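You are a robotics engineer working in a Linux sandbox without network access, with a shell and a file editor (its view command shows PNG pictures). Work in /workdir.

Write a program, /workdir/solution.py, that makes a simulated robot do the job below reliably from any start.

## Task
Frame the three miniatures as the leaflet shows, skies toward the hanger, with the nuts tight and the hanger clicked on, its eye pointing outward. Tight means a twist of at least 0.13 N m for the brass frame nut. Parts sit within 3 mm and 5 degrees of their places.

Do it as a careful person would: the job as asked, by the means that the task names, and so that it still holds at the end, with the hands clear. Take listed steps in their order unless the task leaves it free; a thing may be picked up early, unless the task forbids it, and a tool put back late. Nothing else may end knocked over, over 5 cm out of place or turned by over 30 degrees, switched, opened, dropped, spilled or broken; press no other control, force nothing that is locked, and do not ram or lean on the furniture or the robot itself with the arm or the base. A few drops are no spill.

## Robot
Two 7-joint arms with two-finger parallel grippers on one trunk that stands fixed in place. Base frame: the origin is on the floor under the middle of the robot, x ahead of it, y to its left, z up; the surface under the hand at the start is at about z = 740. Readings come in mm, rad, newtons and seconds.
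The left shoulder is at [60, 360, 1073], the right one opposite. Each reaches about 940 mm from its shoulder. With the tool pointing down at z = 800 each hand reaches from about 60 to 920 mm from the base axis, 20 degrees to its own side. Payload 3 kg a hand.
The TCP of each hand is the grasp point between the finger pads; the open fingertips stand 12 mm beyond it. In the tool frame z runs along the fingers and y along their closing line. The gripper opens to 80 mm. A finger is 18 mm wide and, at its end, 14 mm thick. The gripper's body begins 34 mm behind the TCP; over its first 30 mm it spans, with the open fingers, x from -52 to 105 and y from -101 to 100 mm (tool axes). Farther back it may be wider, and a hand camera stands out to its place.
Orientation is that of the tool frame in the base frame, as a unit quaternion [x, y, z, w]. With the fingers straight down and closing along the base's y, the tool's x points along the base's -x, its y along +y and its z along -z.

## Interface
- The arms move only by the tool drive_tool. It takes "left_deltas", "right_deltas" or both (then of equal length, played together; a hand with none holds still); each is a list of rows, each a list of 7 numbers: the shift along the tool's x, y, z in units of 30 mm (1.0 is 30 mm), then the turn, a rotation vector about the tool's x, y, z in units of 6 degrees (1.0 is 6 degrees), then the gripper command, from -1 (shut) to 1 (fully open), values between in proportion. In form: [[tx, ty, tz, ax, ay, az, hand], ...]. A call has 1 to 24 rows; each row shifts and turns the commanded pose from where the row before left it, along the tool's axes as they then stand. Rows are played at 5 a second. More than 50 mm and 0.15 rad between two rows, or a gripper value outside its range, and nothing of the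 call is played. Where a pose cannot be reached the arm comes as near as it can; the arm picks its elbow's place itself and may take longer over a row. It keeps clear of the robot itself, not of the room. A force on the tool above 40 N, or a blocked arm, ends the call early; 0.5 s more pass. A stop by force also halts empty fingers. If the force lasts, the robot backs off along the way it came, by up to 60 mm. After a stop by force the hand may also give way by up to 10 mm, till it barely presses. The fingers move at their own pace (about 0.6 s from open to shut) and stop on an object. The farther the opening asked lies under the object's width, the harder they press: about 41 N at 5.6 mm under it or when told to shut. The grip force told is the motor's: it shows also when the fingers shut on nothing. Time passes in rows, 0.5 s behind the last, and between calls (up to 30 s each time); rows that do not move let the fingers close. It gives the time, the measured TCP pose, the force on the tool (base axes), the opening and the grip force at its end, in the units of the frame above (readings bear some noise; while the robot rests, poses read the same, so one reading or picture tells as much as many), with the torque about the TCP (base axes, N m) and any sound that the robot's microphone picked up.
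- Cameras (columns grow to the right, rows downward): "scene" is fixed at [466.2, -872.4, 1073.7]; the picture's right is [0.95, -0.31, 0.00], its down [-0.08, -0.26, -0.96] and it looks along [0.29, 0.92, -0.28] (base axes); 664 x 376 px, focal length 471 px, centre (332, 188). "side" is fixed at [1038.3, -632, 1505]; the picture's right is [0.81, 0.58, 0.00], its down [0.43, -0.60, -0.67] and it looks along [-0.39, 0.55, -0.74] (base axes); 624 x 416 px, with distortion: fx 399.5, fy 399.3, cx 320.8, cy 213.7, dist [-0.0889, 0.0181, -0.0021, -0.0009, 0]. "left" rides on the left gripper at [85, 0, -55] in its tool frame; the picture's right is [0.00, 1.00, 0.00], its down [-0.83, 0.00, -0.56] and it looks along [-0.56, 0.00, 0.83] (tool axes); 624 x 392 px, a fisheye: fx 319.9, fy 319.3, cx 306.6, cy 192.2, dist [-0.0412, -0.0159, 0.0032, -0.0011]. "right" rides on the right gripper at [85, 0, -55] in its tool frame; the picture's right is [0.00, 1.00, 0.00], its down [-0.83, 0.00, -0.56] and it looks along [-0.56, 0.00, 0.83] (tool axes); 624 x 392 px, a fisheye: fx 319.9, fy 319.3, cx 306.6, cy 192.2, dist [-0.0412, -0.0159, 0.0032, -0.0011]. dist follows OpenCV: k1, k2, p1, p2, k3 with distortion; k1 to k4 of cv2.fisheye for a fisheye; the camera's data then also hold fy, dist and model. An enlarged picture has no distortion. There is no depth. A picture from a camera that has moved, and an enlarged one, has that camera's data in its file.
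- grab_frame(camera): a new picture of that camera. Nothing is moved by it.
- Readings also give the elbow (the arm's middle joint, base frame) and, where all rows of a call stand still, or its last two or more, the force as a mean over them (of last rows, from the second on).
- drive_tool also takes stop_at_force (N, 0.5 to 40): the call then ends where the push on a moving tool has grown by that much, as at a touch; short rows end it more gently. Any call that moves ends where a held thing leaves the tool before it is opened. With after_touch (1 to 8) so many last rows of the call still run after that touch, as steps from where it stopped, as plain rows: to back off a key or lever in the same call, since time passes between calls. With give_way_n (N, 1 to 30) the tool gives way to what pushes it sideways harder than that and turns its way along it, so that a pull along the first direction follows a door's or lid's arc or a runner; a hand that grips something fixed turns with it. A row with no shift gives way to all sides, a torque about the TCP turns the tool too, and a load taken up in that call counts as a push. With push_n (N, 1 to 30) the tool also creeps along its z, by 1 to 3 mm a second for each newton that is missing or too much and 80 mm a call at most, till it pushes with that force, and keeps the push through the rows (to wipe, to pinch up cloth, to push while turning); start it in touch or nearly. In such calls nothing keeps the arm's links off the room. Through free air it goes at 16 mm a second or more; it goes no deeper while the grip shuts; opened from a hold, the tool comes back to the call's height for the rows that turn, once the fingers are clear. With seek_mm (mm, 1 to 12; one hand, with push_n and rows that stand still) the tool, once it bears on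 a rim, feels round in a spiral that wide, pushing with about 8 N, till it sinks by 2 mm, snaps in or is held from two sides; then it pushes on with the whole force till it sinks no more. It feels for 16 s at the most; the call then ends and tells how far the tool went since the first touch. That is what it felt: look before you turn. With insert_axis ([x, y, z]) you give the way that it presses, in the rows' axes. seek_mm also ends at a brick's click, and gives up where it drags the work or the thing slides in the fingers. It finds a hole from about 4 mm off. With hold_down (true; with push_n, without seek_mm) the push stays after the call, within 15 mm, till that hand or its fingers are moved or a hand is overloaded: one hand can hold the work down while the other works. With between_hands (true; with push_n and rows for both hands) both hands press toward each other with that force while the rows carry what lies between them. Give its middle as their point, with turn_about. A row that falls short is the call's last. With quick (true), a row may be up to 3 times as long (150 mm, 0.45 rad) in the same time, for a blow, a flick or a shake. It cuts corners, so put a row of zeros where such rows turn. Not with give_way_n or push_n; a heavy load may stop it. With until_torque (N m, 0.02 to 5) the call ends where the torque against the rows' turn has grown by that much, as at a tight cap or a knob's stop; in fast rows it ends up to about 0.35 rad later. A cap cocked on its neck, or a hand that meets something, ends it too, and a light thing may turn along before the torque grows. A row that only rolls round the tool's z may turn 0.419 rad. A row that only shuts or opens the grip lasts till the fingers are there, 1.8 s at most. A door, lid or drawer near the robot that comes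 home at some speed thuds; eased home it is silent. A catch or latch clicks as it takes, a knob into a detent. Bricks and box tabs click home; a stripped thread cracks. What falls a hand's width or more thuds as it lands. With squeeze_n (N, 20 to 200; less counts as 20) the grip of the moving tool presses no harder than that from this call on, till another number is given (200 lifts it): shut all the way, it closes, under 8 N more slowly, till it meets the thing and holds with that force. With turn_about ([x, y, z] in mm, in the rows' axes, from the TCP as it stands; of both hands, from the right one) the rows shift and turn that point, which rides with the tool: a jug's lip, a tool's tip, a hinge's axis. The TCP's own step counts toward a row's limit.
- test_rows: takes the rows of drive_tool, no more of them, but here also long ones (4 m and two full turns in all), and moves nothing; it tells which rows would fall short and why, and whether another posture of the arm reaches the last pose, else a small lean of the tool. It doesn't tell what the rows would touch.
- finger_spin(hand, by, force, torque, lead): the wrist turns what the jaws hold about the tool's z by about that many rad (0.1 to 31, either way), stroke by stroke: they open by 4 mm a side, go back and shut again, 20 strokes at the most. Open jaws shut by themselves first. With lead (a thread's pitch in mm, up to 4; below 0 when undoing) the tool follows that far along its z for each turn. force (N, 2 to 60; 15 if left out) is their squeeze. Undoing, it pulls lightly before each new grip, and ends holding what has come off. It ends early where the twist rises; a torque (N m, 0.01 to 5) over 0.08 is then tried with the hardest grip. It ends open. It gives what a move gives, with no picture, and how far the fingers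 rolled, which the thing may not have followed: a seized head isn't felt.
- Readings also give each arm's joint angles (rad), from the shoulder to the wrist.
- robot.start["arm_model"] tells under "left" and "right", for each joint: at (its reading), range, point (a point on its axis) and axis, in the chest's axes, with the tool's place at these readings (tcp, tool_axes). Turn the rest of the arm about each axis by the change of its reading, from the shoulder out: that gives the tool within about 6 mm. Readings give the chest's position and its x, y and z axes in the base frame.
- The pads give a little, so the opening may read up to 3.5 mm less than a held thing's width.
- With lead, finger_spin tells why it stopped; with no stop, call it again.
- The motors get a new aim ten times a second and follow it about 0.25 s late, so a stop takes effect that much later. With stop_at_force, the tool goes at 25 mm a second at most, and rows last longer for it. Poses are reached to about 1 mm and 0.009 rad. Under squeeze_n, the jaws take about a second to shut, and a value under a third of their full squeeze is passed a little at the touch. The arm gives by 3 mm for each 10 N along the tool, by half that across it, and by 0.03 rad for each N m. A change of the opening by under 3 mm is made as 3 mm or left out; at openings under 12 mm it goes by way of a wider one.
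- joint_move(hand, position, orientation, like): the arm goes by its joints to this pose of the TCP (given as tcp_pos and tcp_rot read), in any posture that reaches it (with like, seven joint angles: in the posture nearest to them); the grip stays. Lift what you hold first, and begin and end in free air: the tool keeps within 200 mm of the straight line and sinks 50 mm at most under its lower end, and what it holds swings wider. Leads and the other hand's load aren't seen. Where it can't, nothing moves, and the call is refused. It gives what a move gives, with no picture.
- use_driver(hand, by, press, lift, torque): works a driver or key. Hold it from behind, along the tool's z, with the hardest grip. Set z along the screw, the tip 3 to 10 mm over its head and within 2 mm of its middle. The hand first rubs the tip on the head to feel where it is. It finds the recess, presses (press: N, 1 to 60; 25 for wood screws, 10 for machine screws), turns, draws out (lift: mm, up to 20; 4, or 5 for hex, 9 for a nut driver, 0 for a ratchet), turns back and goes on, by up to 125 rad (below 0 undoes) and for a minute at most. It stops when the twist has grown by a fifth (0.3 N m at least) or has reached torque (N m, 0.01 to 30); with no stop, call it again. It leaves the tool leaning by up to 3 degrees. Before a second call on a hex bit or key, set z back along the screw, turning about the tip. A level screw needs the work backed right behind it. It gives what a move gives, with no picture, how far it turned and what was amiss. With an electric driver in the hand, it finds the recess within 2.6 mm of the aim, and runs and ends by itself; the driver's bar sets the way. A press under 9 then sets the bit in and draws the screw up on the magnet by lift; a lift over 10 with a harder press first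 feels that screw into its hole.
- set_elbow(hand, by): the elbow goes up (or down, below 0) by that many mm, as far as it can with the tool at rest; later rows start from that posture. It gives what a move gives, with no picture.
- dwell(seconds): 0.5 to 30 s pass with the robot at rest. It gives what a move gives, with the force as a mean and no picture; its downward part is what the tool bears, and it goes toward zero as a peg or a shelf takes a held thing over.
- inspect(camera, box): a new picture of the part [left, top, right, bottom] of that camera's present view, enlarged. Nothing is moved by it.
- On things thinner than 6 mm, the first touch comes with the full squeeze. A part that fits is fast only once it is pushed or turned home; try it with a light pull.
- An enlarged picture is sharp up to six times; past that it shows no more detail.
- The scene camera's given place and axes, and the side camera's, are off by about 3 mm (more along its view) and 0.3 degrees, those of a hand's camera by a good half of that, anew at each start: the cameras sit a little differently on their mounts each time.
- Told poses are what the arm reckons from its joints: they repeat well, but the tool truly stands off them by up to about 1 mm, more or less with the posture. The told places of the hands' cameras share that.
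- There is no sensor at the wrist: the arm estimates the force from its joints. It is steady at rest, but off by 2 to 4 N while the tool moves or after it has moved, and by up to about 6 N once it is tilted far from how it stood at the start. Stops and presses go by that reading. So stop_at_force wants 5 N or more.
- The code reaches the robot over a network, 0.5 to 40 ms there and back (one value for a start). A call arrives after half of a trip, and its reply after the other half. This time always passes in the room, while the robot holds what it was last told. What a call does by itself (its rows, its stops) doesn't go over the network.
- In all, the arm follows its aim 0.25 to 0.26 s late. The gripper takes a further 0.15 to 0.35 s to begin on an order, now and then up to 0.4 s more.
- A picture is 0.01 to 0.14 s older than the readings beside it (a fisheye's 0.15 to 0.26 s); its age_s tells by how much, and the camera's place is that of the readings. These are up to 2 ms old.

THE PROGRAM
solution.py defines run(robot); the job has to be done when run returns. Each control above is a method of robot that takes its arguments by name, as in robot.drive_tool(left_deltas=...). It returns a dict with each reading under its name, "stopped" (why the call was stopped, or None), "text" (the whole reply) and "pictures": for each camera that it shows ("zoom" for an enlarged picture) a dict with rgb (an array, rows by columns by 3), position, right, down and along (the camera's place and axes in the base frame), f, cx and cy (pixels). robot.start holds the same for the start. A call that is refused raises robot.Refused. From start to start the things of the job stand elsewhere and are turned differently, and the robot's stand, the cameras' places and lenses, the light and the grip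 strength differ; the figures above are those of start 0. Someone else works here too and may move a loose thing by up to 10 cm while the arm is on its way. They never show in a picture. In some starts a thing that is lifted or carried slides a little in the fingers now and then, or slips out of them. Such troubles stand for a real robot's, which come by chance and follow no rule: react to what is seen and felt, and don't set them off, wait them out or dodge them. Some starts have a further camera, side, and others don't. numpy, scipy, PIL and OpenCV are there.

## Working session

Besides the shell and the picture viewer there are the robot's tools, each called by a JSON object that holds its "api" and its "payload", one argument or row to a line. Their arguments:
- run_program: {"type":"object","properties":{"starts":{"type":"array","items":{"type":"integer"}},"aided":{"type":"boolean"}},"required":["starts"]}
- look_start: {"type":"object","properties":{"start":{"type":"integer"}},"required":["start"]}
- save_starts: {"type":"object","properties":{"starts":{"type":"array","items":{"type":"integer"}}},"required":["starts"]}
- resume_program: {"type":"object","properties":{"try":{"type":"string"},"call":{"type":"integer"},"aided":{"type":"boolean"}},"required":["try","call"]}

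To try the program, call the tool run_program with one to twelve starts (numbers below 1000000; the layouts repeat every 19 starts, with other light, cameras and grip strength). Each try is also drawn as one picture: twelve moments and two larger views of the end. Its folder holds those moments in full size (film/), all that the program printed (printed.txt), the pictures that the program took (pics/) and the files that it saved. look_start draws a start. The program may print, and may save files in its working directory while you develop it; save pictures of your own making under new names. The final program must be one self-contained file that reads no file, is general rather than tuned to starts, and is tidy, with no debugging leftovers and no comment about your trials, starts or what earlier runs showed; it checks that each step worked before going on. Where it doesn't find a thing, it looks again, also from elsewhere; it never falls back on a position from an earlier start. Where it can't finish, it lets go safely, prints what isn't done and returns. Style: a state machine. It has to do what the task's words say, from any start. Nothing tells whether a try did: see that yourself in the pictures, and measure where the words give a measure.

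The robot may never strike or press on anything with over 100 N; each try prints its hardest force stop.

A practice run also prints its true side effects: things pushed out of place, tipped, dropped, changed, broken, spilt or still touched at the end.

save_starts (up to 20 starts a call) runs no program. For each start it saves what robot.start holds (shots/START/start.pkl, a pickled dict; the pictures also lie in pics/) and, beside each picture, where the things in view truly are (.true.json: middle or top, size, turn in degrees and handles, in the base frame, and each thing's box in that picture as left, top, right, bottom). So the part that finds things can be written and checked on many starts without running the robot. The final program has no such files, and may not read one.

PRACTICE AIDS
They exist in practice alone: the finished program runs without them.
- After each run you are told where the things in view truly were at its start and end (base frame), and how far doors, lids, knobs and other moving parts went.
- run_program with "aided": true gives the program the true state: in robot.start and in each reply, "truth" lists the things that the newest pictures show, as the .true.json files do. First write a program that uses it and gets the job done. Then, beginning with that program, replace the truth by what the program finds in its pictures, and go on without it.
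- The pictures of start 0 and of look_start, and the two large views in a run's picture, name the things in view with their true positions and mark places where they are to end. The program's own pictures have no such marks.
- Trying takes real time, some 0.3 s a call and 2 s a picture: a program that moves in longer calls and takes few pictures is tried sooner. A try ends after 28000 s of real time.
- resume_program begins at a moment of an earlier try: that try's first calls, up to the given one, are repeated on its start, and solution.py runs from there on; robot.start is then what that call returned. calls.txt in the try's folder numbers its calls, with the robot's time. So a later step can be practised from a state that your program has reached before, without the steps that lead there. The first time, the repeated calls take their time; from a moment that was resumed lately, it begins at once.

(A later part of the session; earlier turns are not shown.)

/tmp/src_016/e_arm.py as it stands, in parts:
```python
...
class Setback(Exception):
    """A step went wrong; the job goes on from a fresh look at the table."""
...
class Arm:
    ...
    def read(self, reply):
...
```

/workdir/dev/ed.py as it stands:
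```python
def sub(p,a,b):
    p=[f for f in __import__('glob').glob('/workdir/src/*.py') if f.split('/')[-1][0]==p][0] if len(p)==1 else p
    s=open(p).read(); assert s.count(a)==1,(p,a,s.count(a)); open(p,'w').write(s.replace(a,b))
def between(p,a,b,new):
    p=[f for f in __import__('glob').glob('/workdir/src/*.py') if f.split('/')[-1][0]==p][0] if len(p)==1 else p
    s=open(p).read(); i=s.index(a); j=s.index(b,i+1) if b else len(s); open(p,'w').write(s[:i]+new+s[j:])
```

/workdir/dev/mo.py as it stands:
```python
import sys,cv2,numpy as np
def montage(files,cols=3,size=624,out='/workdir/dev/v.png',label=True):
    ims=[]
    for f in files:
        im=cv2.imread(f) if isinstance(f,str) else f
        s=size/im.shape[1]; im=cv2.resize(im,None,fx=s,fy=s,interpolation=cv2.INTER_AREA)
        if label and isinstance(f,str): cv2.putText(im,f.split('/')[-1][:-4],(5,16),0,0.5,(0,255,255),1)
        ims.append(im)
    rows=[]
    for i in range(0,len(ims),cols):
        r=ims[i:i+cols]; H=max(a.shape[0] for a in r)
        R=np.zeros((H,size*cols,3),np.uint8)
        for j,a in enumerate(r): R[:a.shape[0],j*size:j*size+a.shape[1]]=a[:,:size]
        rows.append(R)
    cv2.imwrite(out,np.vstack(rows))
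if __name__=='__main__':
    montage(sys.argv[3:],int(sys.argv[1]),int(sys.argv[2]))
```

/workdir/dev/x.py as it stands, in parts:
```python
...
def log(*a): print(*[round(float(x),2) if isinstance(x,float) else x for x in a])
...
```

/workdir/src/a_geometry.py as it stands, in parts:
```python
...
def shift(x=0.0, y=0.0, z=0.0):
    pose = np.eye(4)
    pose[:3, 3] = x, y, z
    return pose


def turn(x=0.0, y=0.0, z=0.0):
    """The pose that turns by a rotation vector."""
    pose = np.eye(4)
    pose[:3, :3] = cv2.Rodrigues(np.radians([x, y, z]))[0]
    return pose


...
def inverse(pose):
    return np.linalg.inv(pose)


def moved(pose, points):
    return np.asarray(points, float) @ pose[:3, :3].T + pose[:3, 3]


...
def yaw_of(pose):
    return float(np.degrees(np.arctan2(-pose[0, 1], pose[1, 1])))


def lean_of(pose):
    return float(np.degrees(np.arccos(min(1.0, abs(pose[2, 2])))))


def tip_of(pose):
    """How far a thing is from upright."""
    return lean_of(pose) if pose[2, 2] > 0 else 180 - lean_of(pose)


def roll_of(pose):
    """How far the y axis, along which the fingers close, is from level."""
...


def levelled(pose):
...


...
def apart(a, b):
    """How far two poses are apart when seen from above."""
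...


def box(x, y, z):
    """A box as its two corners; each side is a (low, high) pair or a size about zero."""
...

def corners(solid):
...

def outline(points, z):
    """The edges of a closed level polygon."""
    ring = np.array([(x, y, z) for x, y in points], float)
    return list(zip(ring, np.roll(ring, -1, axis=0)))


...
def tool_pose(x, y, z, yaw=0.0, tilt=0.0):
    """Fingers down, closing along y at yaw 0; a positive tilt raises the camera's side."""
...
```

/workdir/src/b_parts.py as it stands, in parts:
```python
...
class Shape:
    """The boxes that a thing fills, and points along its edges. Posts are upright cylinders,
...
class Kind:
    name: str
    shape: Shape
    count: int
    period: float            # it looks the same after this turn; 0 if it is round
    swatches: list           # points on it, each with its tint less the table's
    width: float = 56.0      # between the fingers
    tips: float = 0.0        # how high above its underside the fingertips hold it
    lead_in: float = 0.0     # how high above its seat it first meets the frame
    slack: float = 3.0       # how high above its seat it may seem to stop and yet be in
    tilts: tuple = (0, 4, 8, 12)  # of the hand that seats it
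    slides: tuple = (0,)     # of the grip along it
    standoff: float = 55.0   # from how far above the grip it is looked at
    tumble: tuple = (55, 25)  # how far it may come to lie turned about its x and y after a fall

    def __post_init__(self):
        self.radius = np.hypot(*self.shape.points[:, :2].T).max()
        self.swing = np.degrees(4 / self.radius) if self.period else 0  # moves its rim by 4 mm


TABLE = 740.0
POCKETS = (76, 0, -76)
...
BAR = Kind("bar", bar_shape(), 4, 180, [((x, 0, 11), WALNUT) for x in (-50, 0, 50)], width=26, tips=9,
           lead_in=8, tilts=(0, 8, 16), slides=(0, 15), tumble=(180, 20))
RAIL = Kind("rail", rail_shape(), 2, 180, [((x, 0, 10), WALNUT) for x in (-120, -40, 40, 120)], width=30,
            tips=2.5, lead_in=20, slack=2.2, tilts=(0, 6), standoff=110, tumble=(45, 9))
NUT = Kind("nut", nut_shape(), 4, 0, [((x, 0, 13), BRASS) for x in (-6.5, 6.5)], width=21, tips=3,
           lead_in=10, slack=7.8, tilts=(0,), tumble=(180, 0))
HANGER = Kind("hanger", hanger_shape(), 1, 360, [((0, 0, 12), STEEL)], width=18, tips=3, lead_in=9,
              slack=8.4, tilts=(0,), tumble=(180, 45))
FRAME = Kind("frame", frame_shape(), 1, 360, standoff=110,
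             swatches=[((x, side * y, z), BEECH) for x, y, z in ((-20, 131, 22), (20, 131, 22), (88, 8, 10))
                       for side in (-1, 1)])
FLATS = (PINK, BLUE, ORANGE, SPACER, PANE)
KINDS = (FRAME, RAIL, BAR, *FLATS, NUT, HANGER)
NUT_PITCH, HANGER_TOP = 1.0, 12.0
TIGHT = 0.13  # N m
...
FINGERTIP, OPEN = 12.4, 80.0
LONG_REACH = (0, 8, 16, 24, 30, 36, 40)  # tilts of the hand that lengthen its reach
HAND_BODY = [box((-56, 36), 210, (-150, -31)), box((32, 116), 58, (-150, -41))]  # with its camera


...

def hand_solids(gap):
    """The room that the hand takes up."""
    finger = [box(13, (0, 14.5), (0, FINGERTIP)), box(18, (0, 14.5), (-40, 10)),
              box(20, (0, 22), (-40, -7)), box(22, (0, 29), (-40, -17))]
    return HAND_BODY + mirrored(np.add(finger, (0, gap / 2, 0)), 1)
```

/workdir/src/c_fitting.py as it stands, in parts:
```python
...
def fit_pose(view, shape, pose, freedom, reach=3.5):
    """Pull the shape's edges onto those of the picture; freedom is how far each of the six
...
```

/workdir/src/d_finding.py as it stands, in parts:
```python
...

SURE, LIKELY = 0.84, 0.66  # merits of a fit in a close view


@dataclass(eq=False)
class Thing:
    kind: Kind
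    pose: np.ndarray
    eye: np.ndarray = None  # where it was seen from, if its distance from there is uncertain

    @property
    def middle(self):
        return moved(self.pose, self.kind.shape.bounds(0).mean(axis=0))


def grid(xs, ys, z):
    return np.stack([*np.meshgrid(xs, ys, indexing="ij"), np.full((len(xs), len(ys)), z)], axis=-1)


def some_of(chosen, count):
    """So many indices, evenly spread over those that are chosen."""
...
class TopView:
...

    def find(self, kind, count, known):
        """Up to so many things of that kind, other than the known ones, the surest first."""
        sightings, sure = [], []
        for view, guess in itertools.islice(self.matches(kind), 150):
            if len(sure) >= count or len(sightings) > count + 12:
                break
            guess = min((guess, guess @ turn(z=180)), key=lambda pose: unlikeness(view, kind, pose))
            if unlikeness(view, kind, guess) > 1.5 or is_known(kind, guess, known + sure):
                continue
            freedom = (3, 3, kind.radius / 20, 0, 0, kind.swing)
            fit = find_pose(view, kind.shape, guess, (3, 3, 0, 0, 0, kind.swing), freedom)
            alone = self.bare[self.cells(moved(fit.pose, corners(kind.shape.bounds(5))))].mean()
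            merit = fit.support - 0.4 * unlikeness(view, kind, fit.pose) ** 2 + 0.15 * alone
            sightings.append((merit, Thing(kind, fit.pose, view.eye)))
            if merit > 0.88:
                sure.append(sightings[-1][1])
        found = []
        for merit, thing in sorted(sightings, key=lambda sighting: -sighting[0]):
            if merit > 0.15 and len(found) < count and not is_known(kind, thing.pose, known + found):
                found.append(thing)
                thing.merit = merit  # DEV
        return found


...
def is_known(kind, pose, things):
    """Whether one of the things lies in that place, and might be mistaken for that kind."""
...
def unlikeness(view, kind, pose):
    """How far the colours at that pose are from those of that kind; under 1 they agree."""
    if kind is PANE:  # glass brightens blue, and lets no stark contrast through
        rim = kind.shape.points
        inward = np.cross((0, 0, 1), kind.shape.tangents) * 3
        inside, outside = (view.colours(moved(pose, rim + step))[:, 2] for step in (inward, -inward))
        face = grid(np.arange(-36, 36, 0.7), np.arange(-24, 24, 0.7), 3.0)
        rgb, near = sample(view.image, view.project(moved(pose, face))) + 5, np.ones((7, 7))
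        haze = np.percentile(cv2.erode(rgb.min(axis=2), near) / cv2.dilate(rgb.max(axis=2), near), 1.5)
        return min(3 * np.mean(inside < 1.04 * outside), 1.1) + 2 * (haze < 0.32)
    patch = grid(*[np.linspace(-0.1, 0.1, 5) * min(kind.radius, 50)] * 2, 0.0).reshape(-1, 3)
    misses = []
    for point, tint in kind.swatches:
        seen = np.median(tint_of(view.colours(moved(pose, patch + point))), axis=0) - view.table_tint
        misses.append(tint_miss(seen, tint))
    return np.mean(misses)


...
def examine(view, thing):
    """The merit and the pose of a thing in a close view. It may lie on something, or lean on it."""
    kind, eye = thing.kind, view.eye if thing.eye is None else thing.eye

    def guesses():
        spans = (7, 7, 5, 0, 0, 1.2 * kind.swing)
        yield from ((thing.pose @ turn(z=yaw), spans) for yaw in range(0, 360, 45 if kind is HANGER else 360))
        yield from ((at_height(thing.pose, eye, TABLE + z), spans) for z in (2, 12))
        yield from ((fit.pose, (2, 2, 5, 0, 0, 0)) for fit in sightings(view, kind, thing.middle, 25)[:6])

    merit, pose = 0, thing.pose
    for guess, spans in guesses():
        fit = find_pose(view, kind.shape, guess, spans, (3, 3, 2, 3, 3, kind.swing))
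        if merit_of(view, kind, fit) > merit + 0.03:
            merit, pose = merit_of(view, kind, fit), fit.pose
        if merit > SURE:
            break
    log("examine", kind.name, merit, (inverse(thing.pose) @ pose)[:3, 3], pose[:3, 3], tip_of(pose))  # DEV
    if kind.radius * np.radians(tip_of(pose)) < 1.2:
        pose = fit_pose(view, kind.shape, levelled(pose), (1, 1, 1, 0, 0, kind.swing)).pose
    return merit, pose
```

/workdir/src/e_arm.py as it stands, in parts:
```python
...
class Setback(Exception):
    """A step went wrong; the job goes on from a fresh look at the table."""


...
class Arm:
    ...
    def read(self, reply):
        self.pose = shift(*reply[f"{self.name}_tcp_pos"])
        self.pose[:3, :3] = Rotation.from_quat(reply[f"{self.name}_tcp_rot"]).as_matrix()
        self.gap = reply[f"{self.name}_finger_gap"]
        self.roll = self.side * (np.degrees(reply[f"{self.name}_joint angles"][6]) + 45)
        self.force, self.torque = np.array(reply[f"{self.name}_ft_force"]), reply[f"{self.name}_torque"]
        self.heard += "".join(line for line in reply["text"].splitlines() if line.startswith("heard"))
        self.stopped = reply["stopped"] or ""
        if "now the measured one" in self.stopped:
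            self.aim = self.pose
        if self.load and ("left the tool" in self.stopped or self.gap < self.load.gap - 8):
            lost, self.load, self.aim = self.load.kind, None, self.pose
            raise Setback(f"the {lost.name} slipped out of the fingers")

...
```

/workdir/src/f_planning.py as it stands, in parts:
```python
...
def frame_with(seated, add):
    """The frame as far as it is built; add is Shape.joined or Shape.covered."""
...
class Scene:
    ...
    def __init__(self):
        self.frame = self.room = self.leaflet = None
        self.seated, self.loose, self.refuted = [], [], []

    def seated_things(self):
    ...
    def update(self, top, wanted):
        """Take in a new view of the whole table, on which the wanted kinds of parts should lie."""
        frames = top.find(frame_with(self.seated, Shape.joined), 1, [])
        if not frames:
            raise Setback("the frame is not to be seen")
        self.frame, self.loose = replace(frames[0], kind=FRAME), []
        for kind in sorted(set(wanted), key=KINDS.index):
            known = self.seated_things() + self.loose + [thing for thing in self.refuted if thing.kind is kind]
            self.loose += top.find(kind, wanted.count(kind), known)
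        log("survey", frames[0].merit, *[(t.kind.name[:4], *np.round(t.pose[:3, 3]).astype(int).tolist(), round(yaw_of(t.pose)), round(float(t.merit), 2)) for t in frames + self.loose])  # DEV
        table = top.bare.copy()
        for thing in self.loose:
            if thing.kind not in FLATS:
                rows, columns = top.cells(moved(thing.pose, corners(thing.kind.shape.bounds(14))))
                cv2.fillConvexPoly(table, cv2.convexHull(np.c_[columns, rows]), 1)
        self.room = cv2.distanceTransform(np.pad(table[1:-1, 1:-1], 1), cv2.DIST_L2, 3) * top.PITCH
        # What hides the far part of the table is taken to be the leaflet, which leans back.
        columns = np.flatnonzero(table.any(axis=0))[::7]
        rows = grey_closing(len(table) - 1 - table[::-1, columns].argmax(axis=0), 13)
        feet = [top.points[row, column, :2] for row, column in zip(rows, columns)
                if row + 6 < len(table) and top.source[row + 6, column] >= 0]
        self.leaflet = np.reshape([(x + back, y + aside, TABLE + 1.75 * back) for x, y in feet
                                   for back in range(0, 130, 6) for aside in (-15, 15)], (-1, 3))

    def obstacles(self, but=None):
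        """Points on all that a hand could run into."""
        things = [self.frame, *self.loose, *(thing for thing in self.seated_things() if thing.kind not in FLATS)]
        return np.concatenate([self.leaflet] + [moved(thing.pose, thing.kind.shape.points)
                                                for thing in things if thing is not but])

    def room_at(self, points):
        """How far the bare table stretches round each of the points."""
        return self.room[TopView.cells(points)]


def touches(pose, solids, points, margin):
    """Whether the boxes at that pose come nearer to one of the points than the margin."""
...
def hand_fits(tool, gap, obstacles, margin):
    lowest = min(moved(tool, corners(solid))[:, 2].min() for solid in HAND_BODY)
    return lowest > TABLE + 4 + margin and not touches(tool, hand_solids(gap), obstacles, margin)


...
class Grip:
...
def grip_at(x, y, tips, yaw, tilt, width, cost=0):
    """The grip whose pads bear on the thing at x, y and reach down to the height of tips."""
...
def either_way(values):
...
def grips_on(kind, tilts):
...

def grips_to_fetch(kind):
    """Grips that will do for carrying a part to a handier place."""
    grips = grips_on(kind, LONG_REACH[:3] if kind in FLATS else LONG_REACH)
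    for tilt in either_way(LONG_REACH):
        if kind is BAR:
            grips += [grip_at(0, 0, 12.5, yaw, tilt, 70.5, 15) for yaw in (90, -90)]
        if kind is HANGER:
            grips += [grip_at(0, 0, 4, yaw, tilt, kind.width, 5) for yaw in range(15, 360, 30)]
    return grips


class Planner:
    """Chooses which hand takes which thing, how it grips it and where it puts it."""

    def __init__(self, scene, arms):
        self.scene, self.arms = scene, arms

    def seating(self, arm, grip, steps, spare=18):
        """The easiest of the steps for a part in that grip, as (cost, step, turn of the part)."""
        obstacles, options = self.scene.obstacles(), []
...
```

View /workdir/dev/v.png

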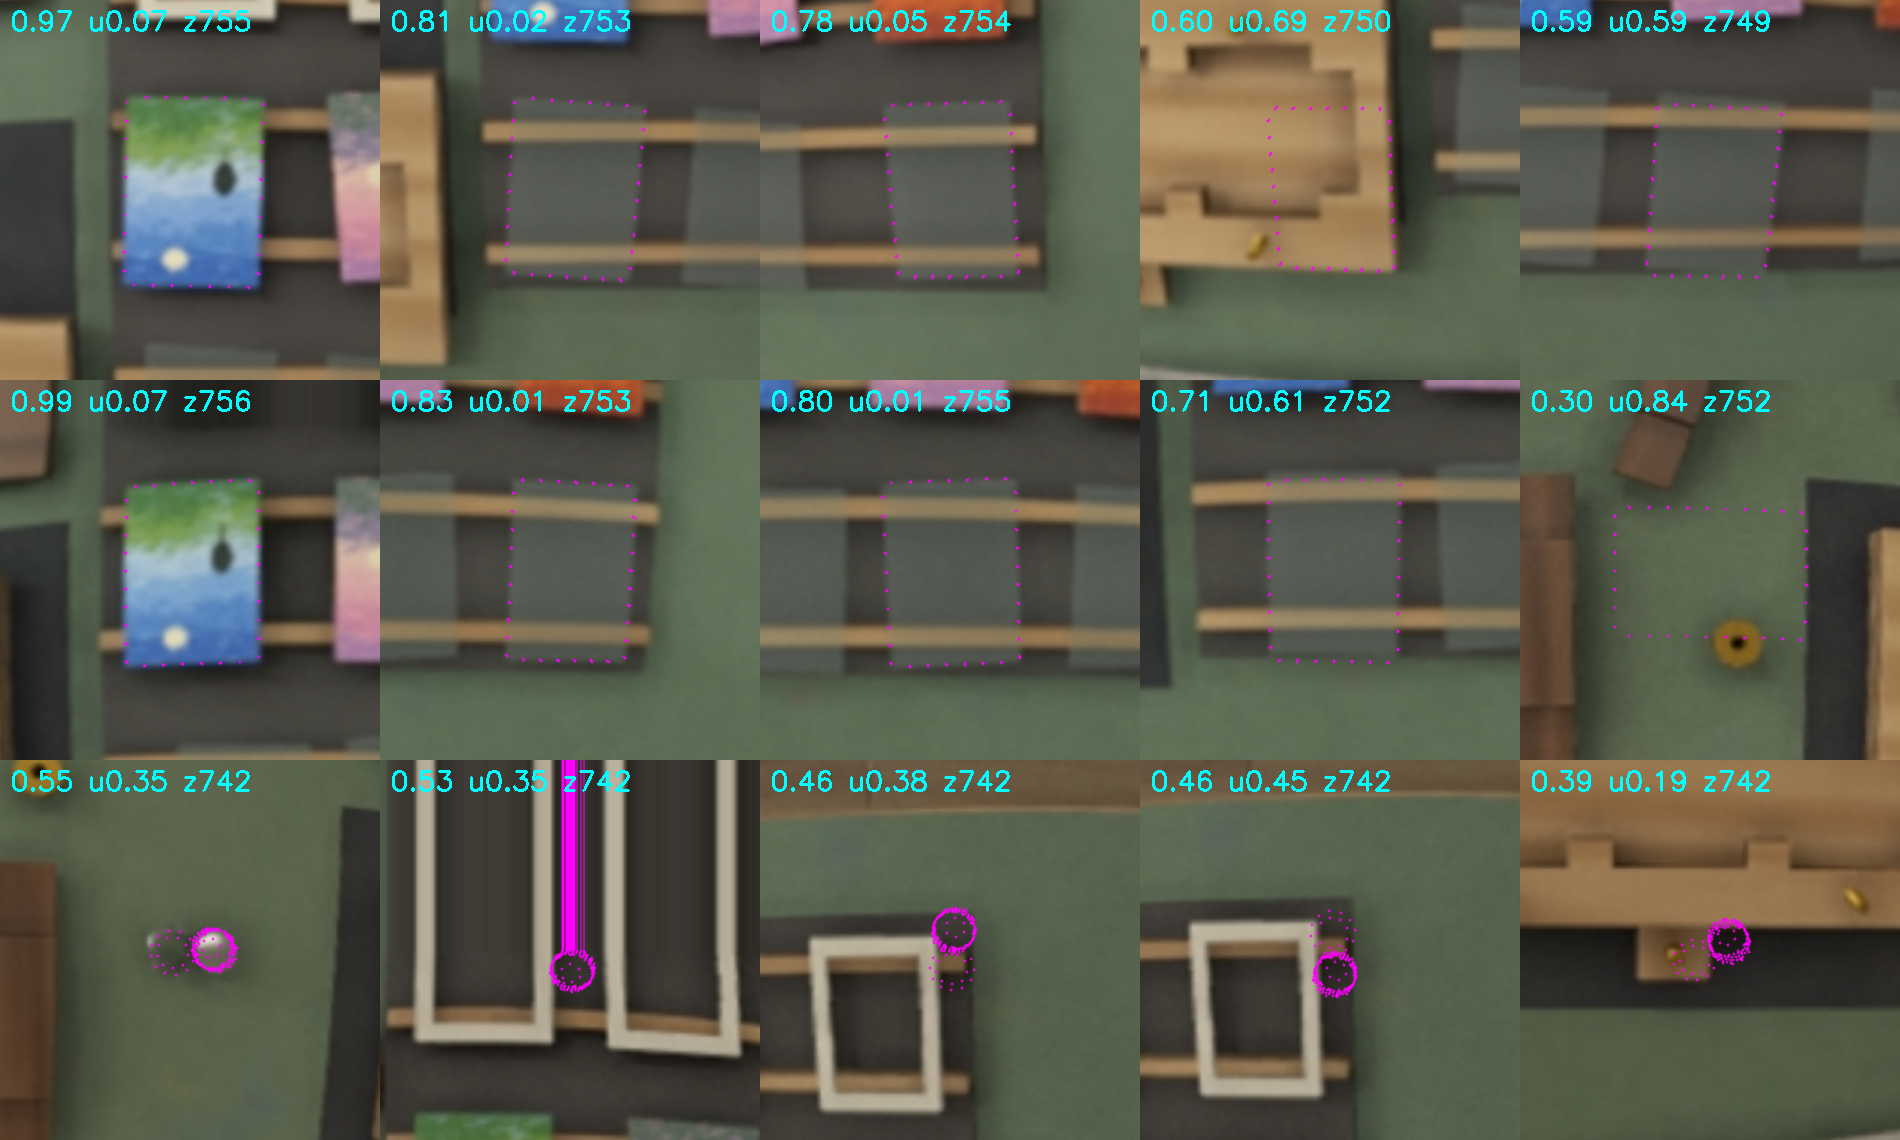

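```bash
cd /workdir && export OMP_NUM_THREADS=1 && cat > /tmp/e.py <<'E'
exec(open('dev/ed.py').read())
between('d','        haze = np.percentile(','    patch = grid(','''        least, usual = np.percentile(cv2.erode(rgb.min(axis=2), near) / cv2.dilate(rgb.max(axis=2), near), (1.5, 50))
        return np.clip(3 * np.mean(inside < 1.04 * outside) - 0.3, 0, 0.8) + max(0, 0.8 - usual) + 2 * (least < 0.32)
''')
sub('d','''    def find(self, kind, count, known):
        """Up to so many things of that kind, other than the known ones, the surest first."""''','''    def find(self, kind, count, known=(), doubted=()):
        """Up to so many things of that kind, other than the known ones, the surest first."""''')
sub('d','is_known(kind, guess, known + sure)','is_known(kind, guess, [*known, *sure])')
sub('d','is_known(kind, thing.pose, known + found)','is_known(kind, thing.pose, [*known, *found])')
sub('d','''** 2 + 0.15 * alone
''','''** 2 + 0.3 * alone
            merit -= sum(0.3 for thing in doubted if thing.kind is kind and apart(thing.pose, fit.pose) < 15)
''')
sub('d','''SURE, LIKELY = 0.84, 0.66  # merits of a fit in a close view


''','')
sub('d','''    eye: np.ndarray = None  # where it was seen from, if its distance from there is uncertain
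''','''    eye: np.ndarray = None  # where it was seen from, if its distance from there is uncertain
    astray: bool = False    # whether it fell or was pushed there
''')
sub('d','''    """The merit and the pose of a thing in a close view. It may lie on something, or lean on it."""''','''    """The thing's pose in a close view, or None. It may lie on something, or lean on it."""''')
sub('d','if merit > SURE:','if merit > (0.88 if kind in FLATS else 0.82):')
between('d','    if kind.radius * np.radians(tip_of(pose)) < 1.2:','','''    if merit < (0.75 if kind in FLATS else 0.66):
        return None
    if kind.radius * np.radians(tip_of(pose)) < 1.2:
        return fit_pose(view, kind.shape, levelled(pose), (1, 1, 1, 0, 0, kind.swing)).pose
    return pose
''')

# parts
sub('b','''        self.swing = np.degrees(4 / self.radius) if self.period else 0  # moves its rim by 4 mm
''','''        self.swing = np.degrees(4 / self.radius) if self.period else 0  # moves its rim by 4 mm
        tops = [grid(*(np.arange(low[k] + 4, high[k], 8) for k in (0, 1)), high[2]) for low, high in self.shape.solids]
        self.skin = np.concatenate([self.shape.points, *(top.reshape(-1, 3) for top in tops)])
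''')
g='''def grid(xs, ys, z):
    return np.stack([*np.meshgrid(xs, ys, indexing="ij"), np.full((len(xs), len(ys)), z)], axis=-1)


'''
sub('d',g,''); sub('a','def outline(',g+'def outline(')
sub('b','''HAND_BODY = [box((-56, 36), 210, (-150, -31)), box((32, 116), 58, (-150, -41))]  # with its camera
''','''SWING = (-33, -16, 0, 16, 32, 48)        # tilts at which its fingers still get down to the table
HAND_BODY = [box((-40, 36), 210, (-150, -31)), box((-56, 36), 210, (-150, -51)),
             *(box((32, x), 58, (-150, z)) for x, z in ((78, -41), (93, -50), (116, -66)))]  # with its camera
''')
sub('b','''def hand_solids(gap):
    """The room that the hand takes up."""
    finger = [box(13, (0, 14.5), (0, FINGERTIP)), box(18, (0, 14.5), (-40, 10)),''','''def hand_solids(gap, tip=FINGERTIP):
    """The room that the hand takes up."""
    finger = [box(13, (0, 14.5), (0, tip)), box(18, (0, 14.5), (-40, tip - 2.4)),''')

# arm
sub('e','''    """A step went wrong; the job goes on from a fresh look at the table."""
''','''    """A step went wrong; the job goes on from a fresh look, for the lost thing if there is one."""

    def __init__(self, reason, lost=None):
        super().__init__(reason)
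        self.lost = lost
''')
sub('e','''            lost, self.load, self.aim = self.load.kind, None, self.pose
            raise Setback(f"the {lost.name} slipped out of the fingers")''','''            lost, self.load, self.aim = Thing(self.load.kind, self.pose @ self.load.pose), None, self.pose
            raise Setback(f"the {lost.kind.name} slipped out of the fingers", lost)''')

# scene
sub('f','self.seated, self.loose, self.refuted = [], [], []','self.seated, self.loose, self.doubted = [], [], []')
sub('f','self.frame = self.room = self.leaflet = None','self.frame = self.room = self.clutter = self.leaflet = None')
between('f','        frames = top.find(frame_with','        log("survey"','''        frames = top.find(frame_with(self.seated, Shape.joined), 1)
        if not frames:
            raise Setback("the frame is not to be seen")
        self.frame, self.loose = replace(frames[0], kind=FRAME), [thing for thing in self.loose if thing.astray]
        for kind in KINDS:
            count = wanted.count(kind) - sum(thing.kind is kind for thing in self.loose)
            if count > 0:
                self.loose += top.find(kind, count, self.seated_things() + self.loose, self.doubted)
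''')
sub('f','round(float(t.merit), 2)','round(float(getattr(t, "merit", 9)), 2)')
sub('f','''        # What hides the far part''','''        self.clutter = top.points[::4, ::4][table[::4, ::4] == 0] - (0, 0, 2)
        # What hides the far part''')
between('f','        things = [self.frame, *self.loose, *(thing for','    def room_at','''        things = [thing for thing in (self.frame, *self.loose, *self.seated_things()) if thing is not but]
        return np.concatenate([self.leaflet, *(moved(thing.pose, thing.kind.skin) for thing in things)])

    def blockers(self, margin=0.0):
        """The frame and the parts in it, as they stand in the way of a view."""
        return [(thing.pose, np.add(thing.kind.shape.solids, [[-margin], [margin]]))
                for thing in (self.frame, *self.seated_things())]

''')
sub('f','''    lowest = min(moved(tool, corners(solid))[:, 2].min() for solid in HAND_BODY)
    return lowest > TABLE + 4 + margin and not touches(tool, hand_solids(gap), obstacles, margin)''','''    """Whether the hand has room; its fingertips may come down to what the gripped thing lies on."""
    lowest = tool[2, 3] + (HAND_BODY * tool[2, :3]).min(axis=1).sum(axis=1).min()
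    solids = hand_solids(gap, tip=FINGERTIP - 1.2 - max(margin, 0))
    return lowest > TABLE + 4 and not touches(tool, solids, obstacles, margin)''')

# planning
sub('f','''    width: float
    cost: float
''','''    width: float
    cost: float
    shove: np.ndarray = None  # how far the shut fingers slide the thing, instead of taking it
''')
between('f','def grips_to_fetch(kind):','class Planner:','''def is_tumbled(thing):
    return tip_of(thing.pose) > 58 and max(thing.kind.tumble) > 90


def nearer_level(thing, grip):
    """The grip turned so that it closes nearly level, with neither finger higher on the thing."""
    roll = np.clip(np.degrees((thing.pose @ grip.pose)[2, 1]), -17, 17)
    deeper = grip.width / 2 * abs(np.sin(np.radians(roll)))
    return Grip(grip.pose @ shift(z=10) @ turn(x=roll) @ shift(z=deeper - 10), grip.width, grip.cost + abs(roll))


def grips_to_fetch(thing):
    """Grips that will do for carrying a part to a handier place."""
    kind = thing.kind
    if is_tumbled(thing):
        return grips_to_right(thing)
    grips = grips_on(kind, LONG_REACH[:3] if kind in FLATS else LONG_REACH)
    if thing.astray and kind.radius > 40:
        slides = either_way([0.25 * kind.radius, 0.5 * kind.radius])
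        grips += [Grip(shift(slide) @ grip.pose, grip.width, grip.cost + abs(slide) / 2)
                  for slide in slides for grip in grips]
    for tilt in either_way(LONG_REACH):
        if kind is BAR:
            grips += [grip_at(0, 0, 12.5, yaw, tilt, 70.5, 15) for yaw in (90, -90)]
        if kind is HANGER:
            grips += [grip_at(0, 0, 4, yaw, tilt, kind.width, 5) for yaw in range(15, 360, 30)]
    grips += [nearer_level(thing, grip) for grip in grips if roll_of(thing.pose @ grip.pose) > 3]
    return [grip for grip in grips if roll_of(thing.pose @ grip.pose) < 10 + 3 * kind.tips]


def grips_to_right(thing):
    """Grips on a part that lies on its side or its top; they cost what a swing leaves undone."""
    kind, grips = thing.kind, []
    point, width = PIVOTS[kind]
    x, y, z = moved(thing.pose, point)
    if kind is not NUT:
        yaws = [yaw_of(thing.pose @ turn(z=yaw)) for yaw in (90, -90)]
    else:
        across = np.degrees(np.arctan2(thing.pose[1, 2], thing.pose[0, 2]))
        yaws = across + np.arange(0, 360, 15 if tip_of(thing.pose) > 160 else 180)
    tips = max(z - 7, moved(thing.pose, kind.skin)[:, 2].min() + 1.5)
    for yaw, tilt in itertools.product(yaws, SWING):
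        pose = inverse(thing.pose) @ grip_at(x, y, tips, yaw, tilt, width).pose
        if not touches(pose, hand_solids(width + 3), kind.skin, 0):
            grips.append(Grip(pose, width, tip_of(resting(kind, pose))))
    return grips


def resting(kind, grip):
    """The pose, over the origin of a table, in which a level grip puts a part down nearest to upright."""
    tools = [tool_pose(0, 0, 0, tilt=tilt) for tilt in range(SWING[0], SWING[-1] + 1)]
    tool = max(tools, key=lambda tool: tool[2, :3] @ grip[2, :3])
    pose = tool @ inverse(grip)
    points = np.r_[moved(pose, kind.skin), moved(tool, corners(box(13, 0, (0, FINGERTIP - 1))))]
    return shift(*-pose[:2, 3], -points[:, 2].min()) @ pose


''')
sub('b','''NUT_PITCH, HANGER_TOP''','''PIVOTS = {NUT: ((0, 0, 8.5), 21), HANGER: ((9.4, 0, 3), 36.8), BAR: ((0, 0, 14.4), 70.5)}  # where and how wide
NUT_PITCH, HANGER_TOP''')
E
python3 /tmp/e.py; python3 - <<'E'
exec(open('/workdir/dev/x.py').read())
for k in (NUT,HANGER,BAR):
    for a in (90,180):
        P=turn(x=a); P=shift(600,0,TABLE-moved(P,k.skin)[:,2].min())@P; t=Thing(k,P)
        print(k.name,a,sorted({(round(lean_of(P@g.pose)),round(g.cost),*np.round(moved(g.pose,(0,0,FINGERTIP)),1)[[2]].tolist()) for g in grips_to_right(t)}))
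print(RAIL.skin[:,2].min())
E
```

```text
nut 90 [(0, 42, 8.5), (0, 57, 8.5), (16, 26, 7.6), (16, 41, 7.6), (16, 58, 9.4), (16, 73, 9.4), (32, 25, 7.5), (32, 74, 9.5), (33, 9, 7.6), (33, 90, 9.4), (48, 9, 8.3), (48, 90, 8.7)]
nut 180 [(0, 132, 11.5), (16, 116, 9.7), (16, 131, 9.7), (32, 115, 8.1), (33, 99, 8.0), (48, 99, 6.7)]
hanger 90 [(0, 42, 3.0), (0, 57, 3.0), (16, 26, 2.1), (16, 41, 2.1), (16, 58, 3.9), (16, 73, 3.9), (32, 25, 2.0), (32, 74, 4.0), (33, 9, 2.1), (33, 90, 3.9), (48, 9, 2.8), (48, 90, 3.2)]
hanger 180 [(0, 132, 10.0), (16, 116, 8.2), (16, 131, 8.2), (32, 115, 6.6), (33, 99, 6.5), (48, 99, 5.2)]
bar 90 []
bar 180 []
9.9
```

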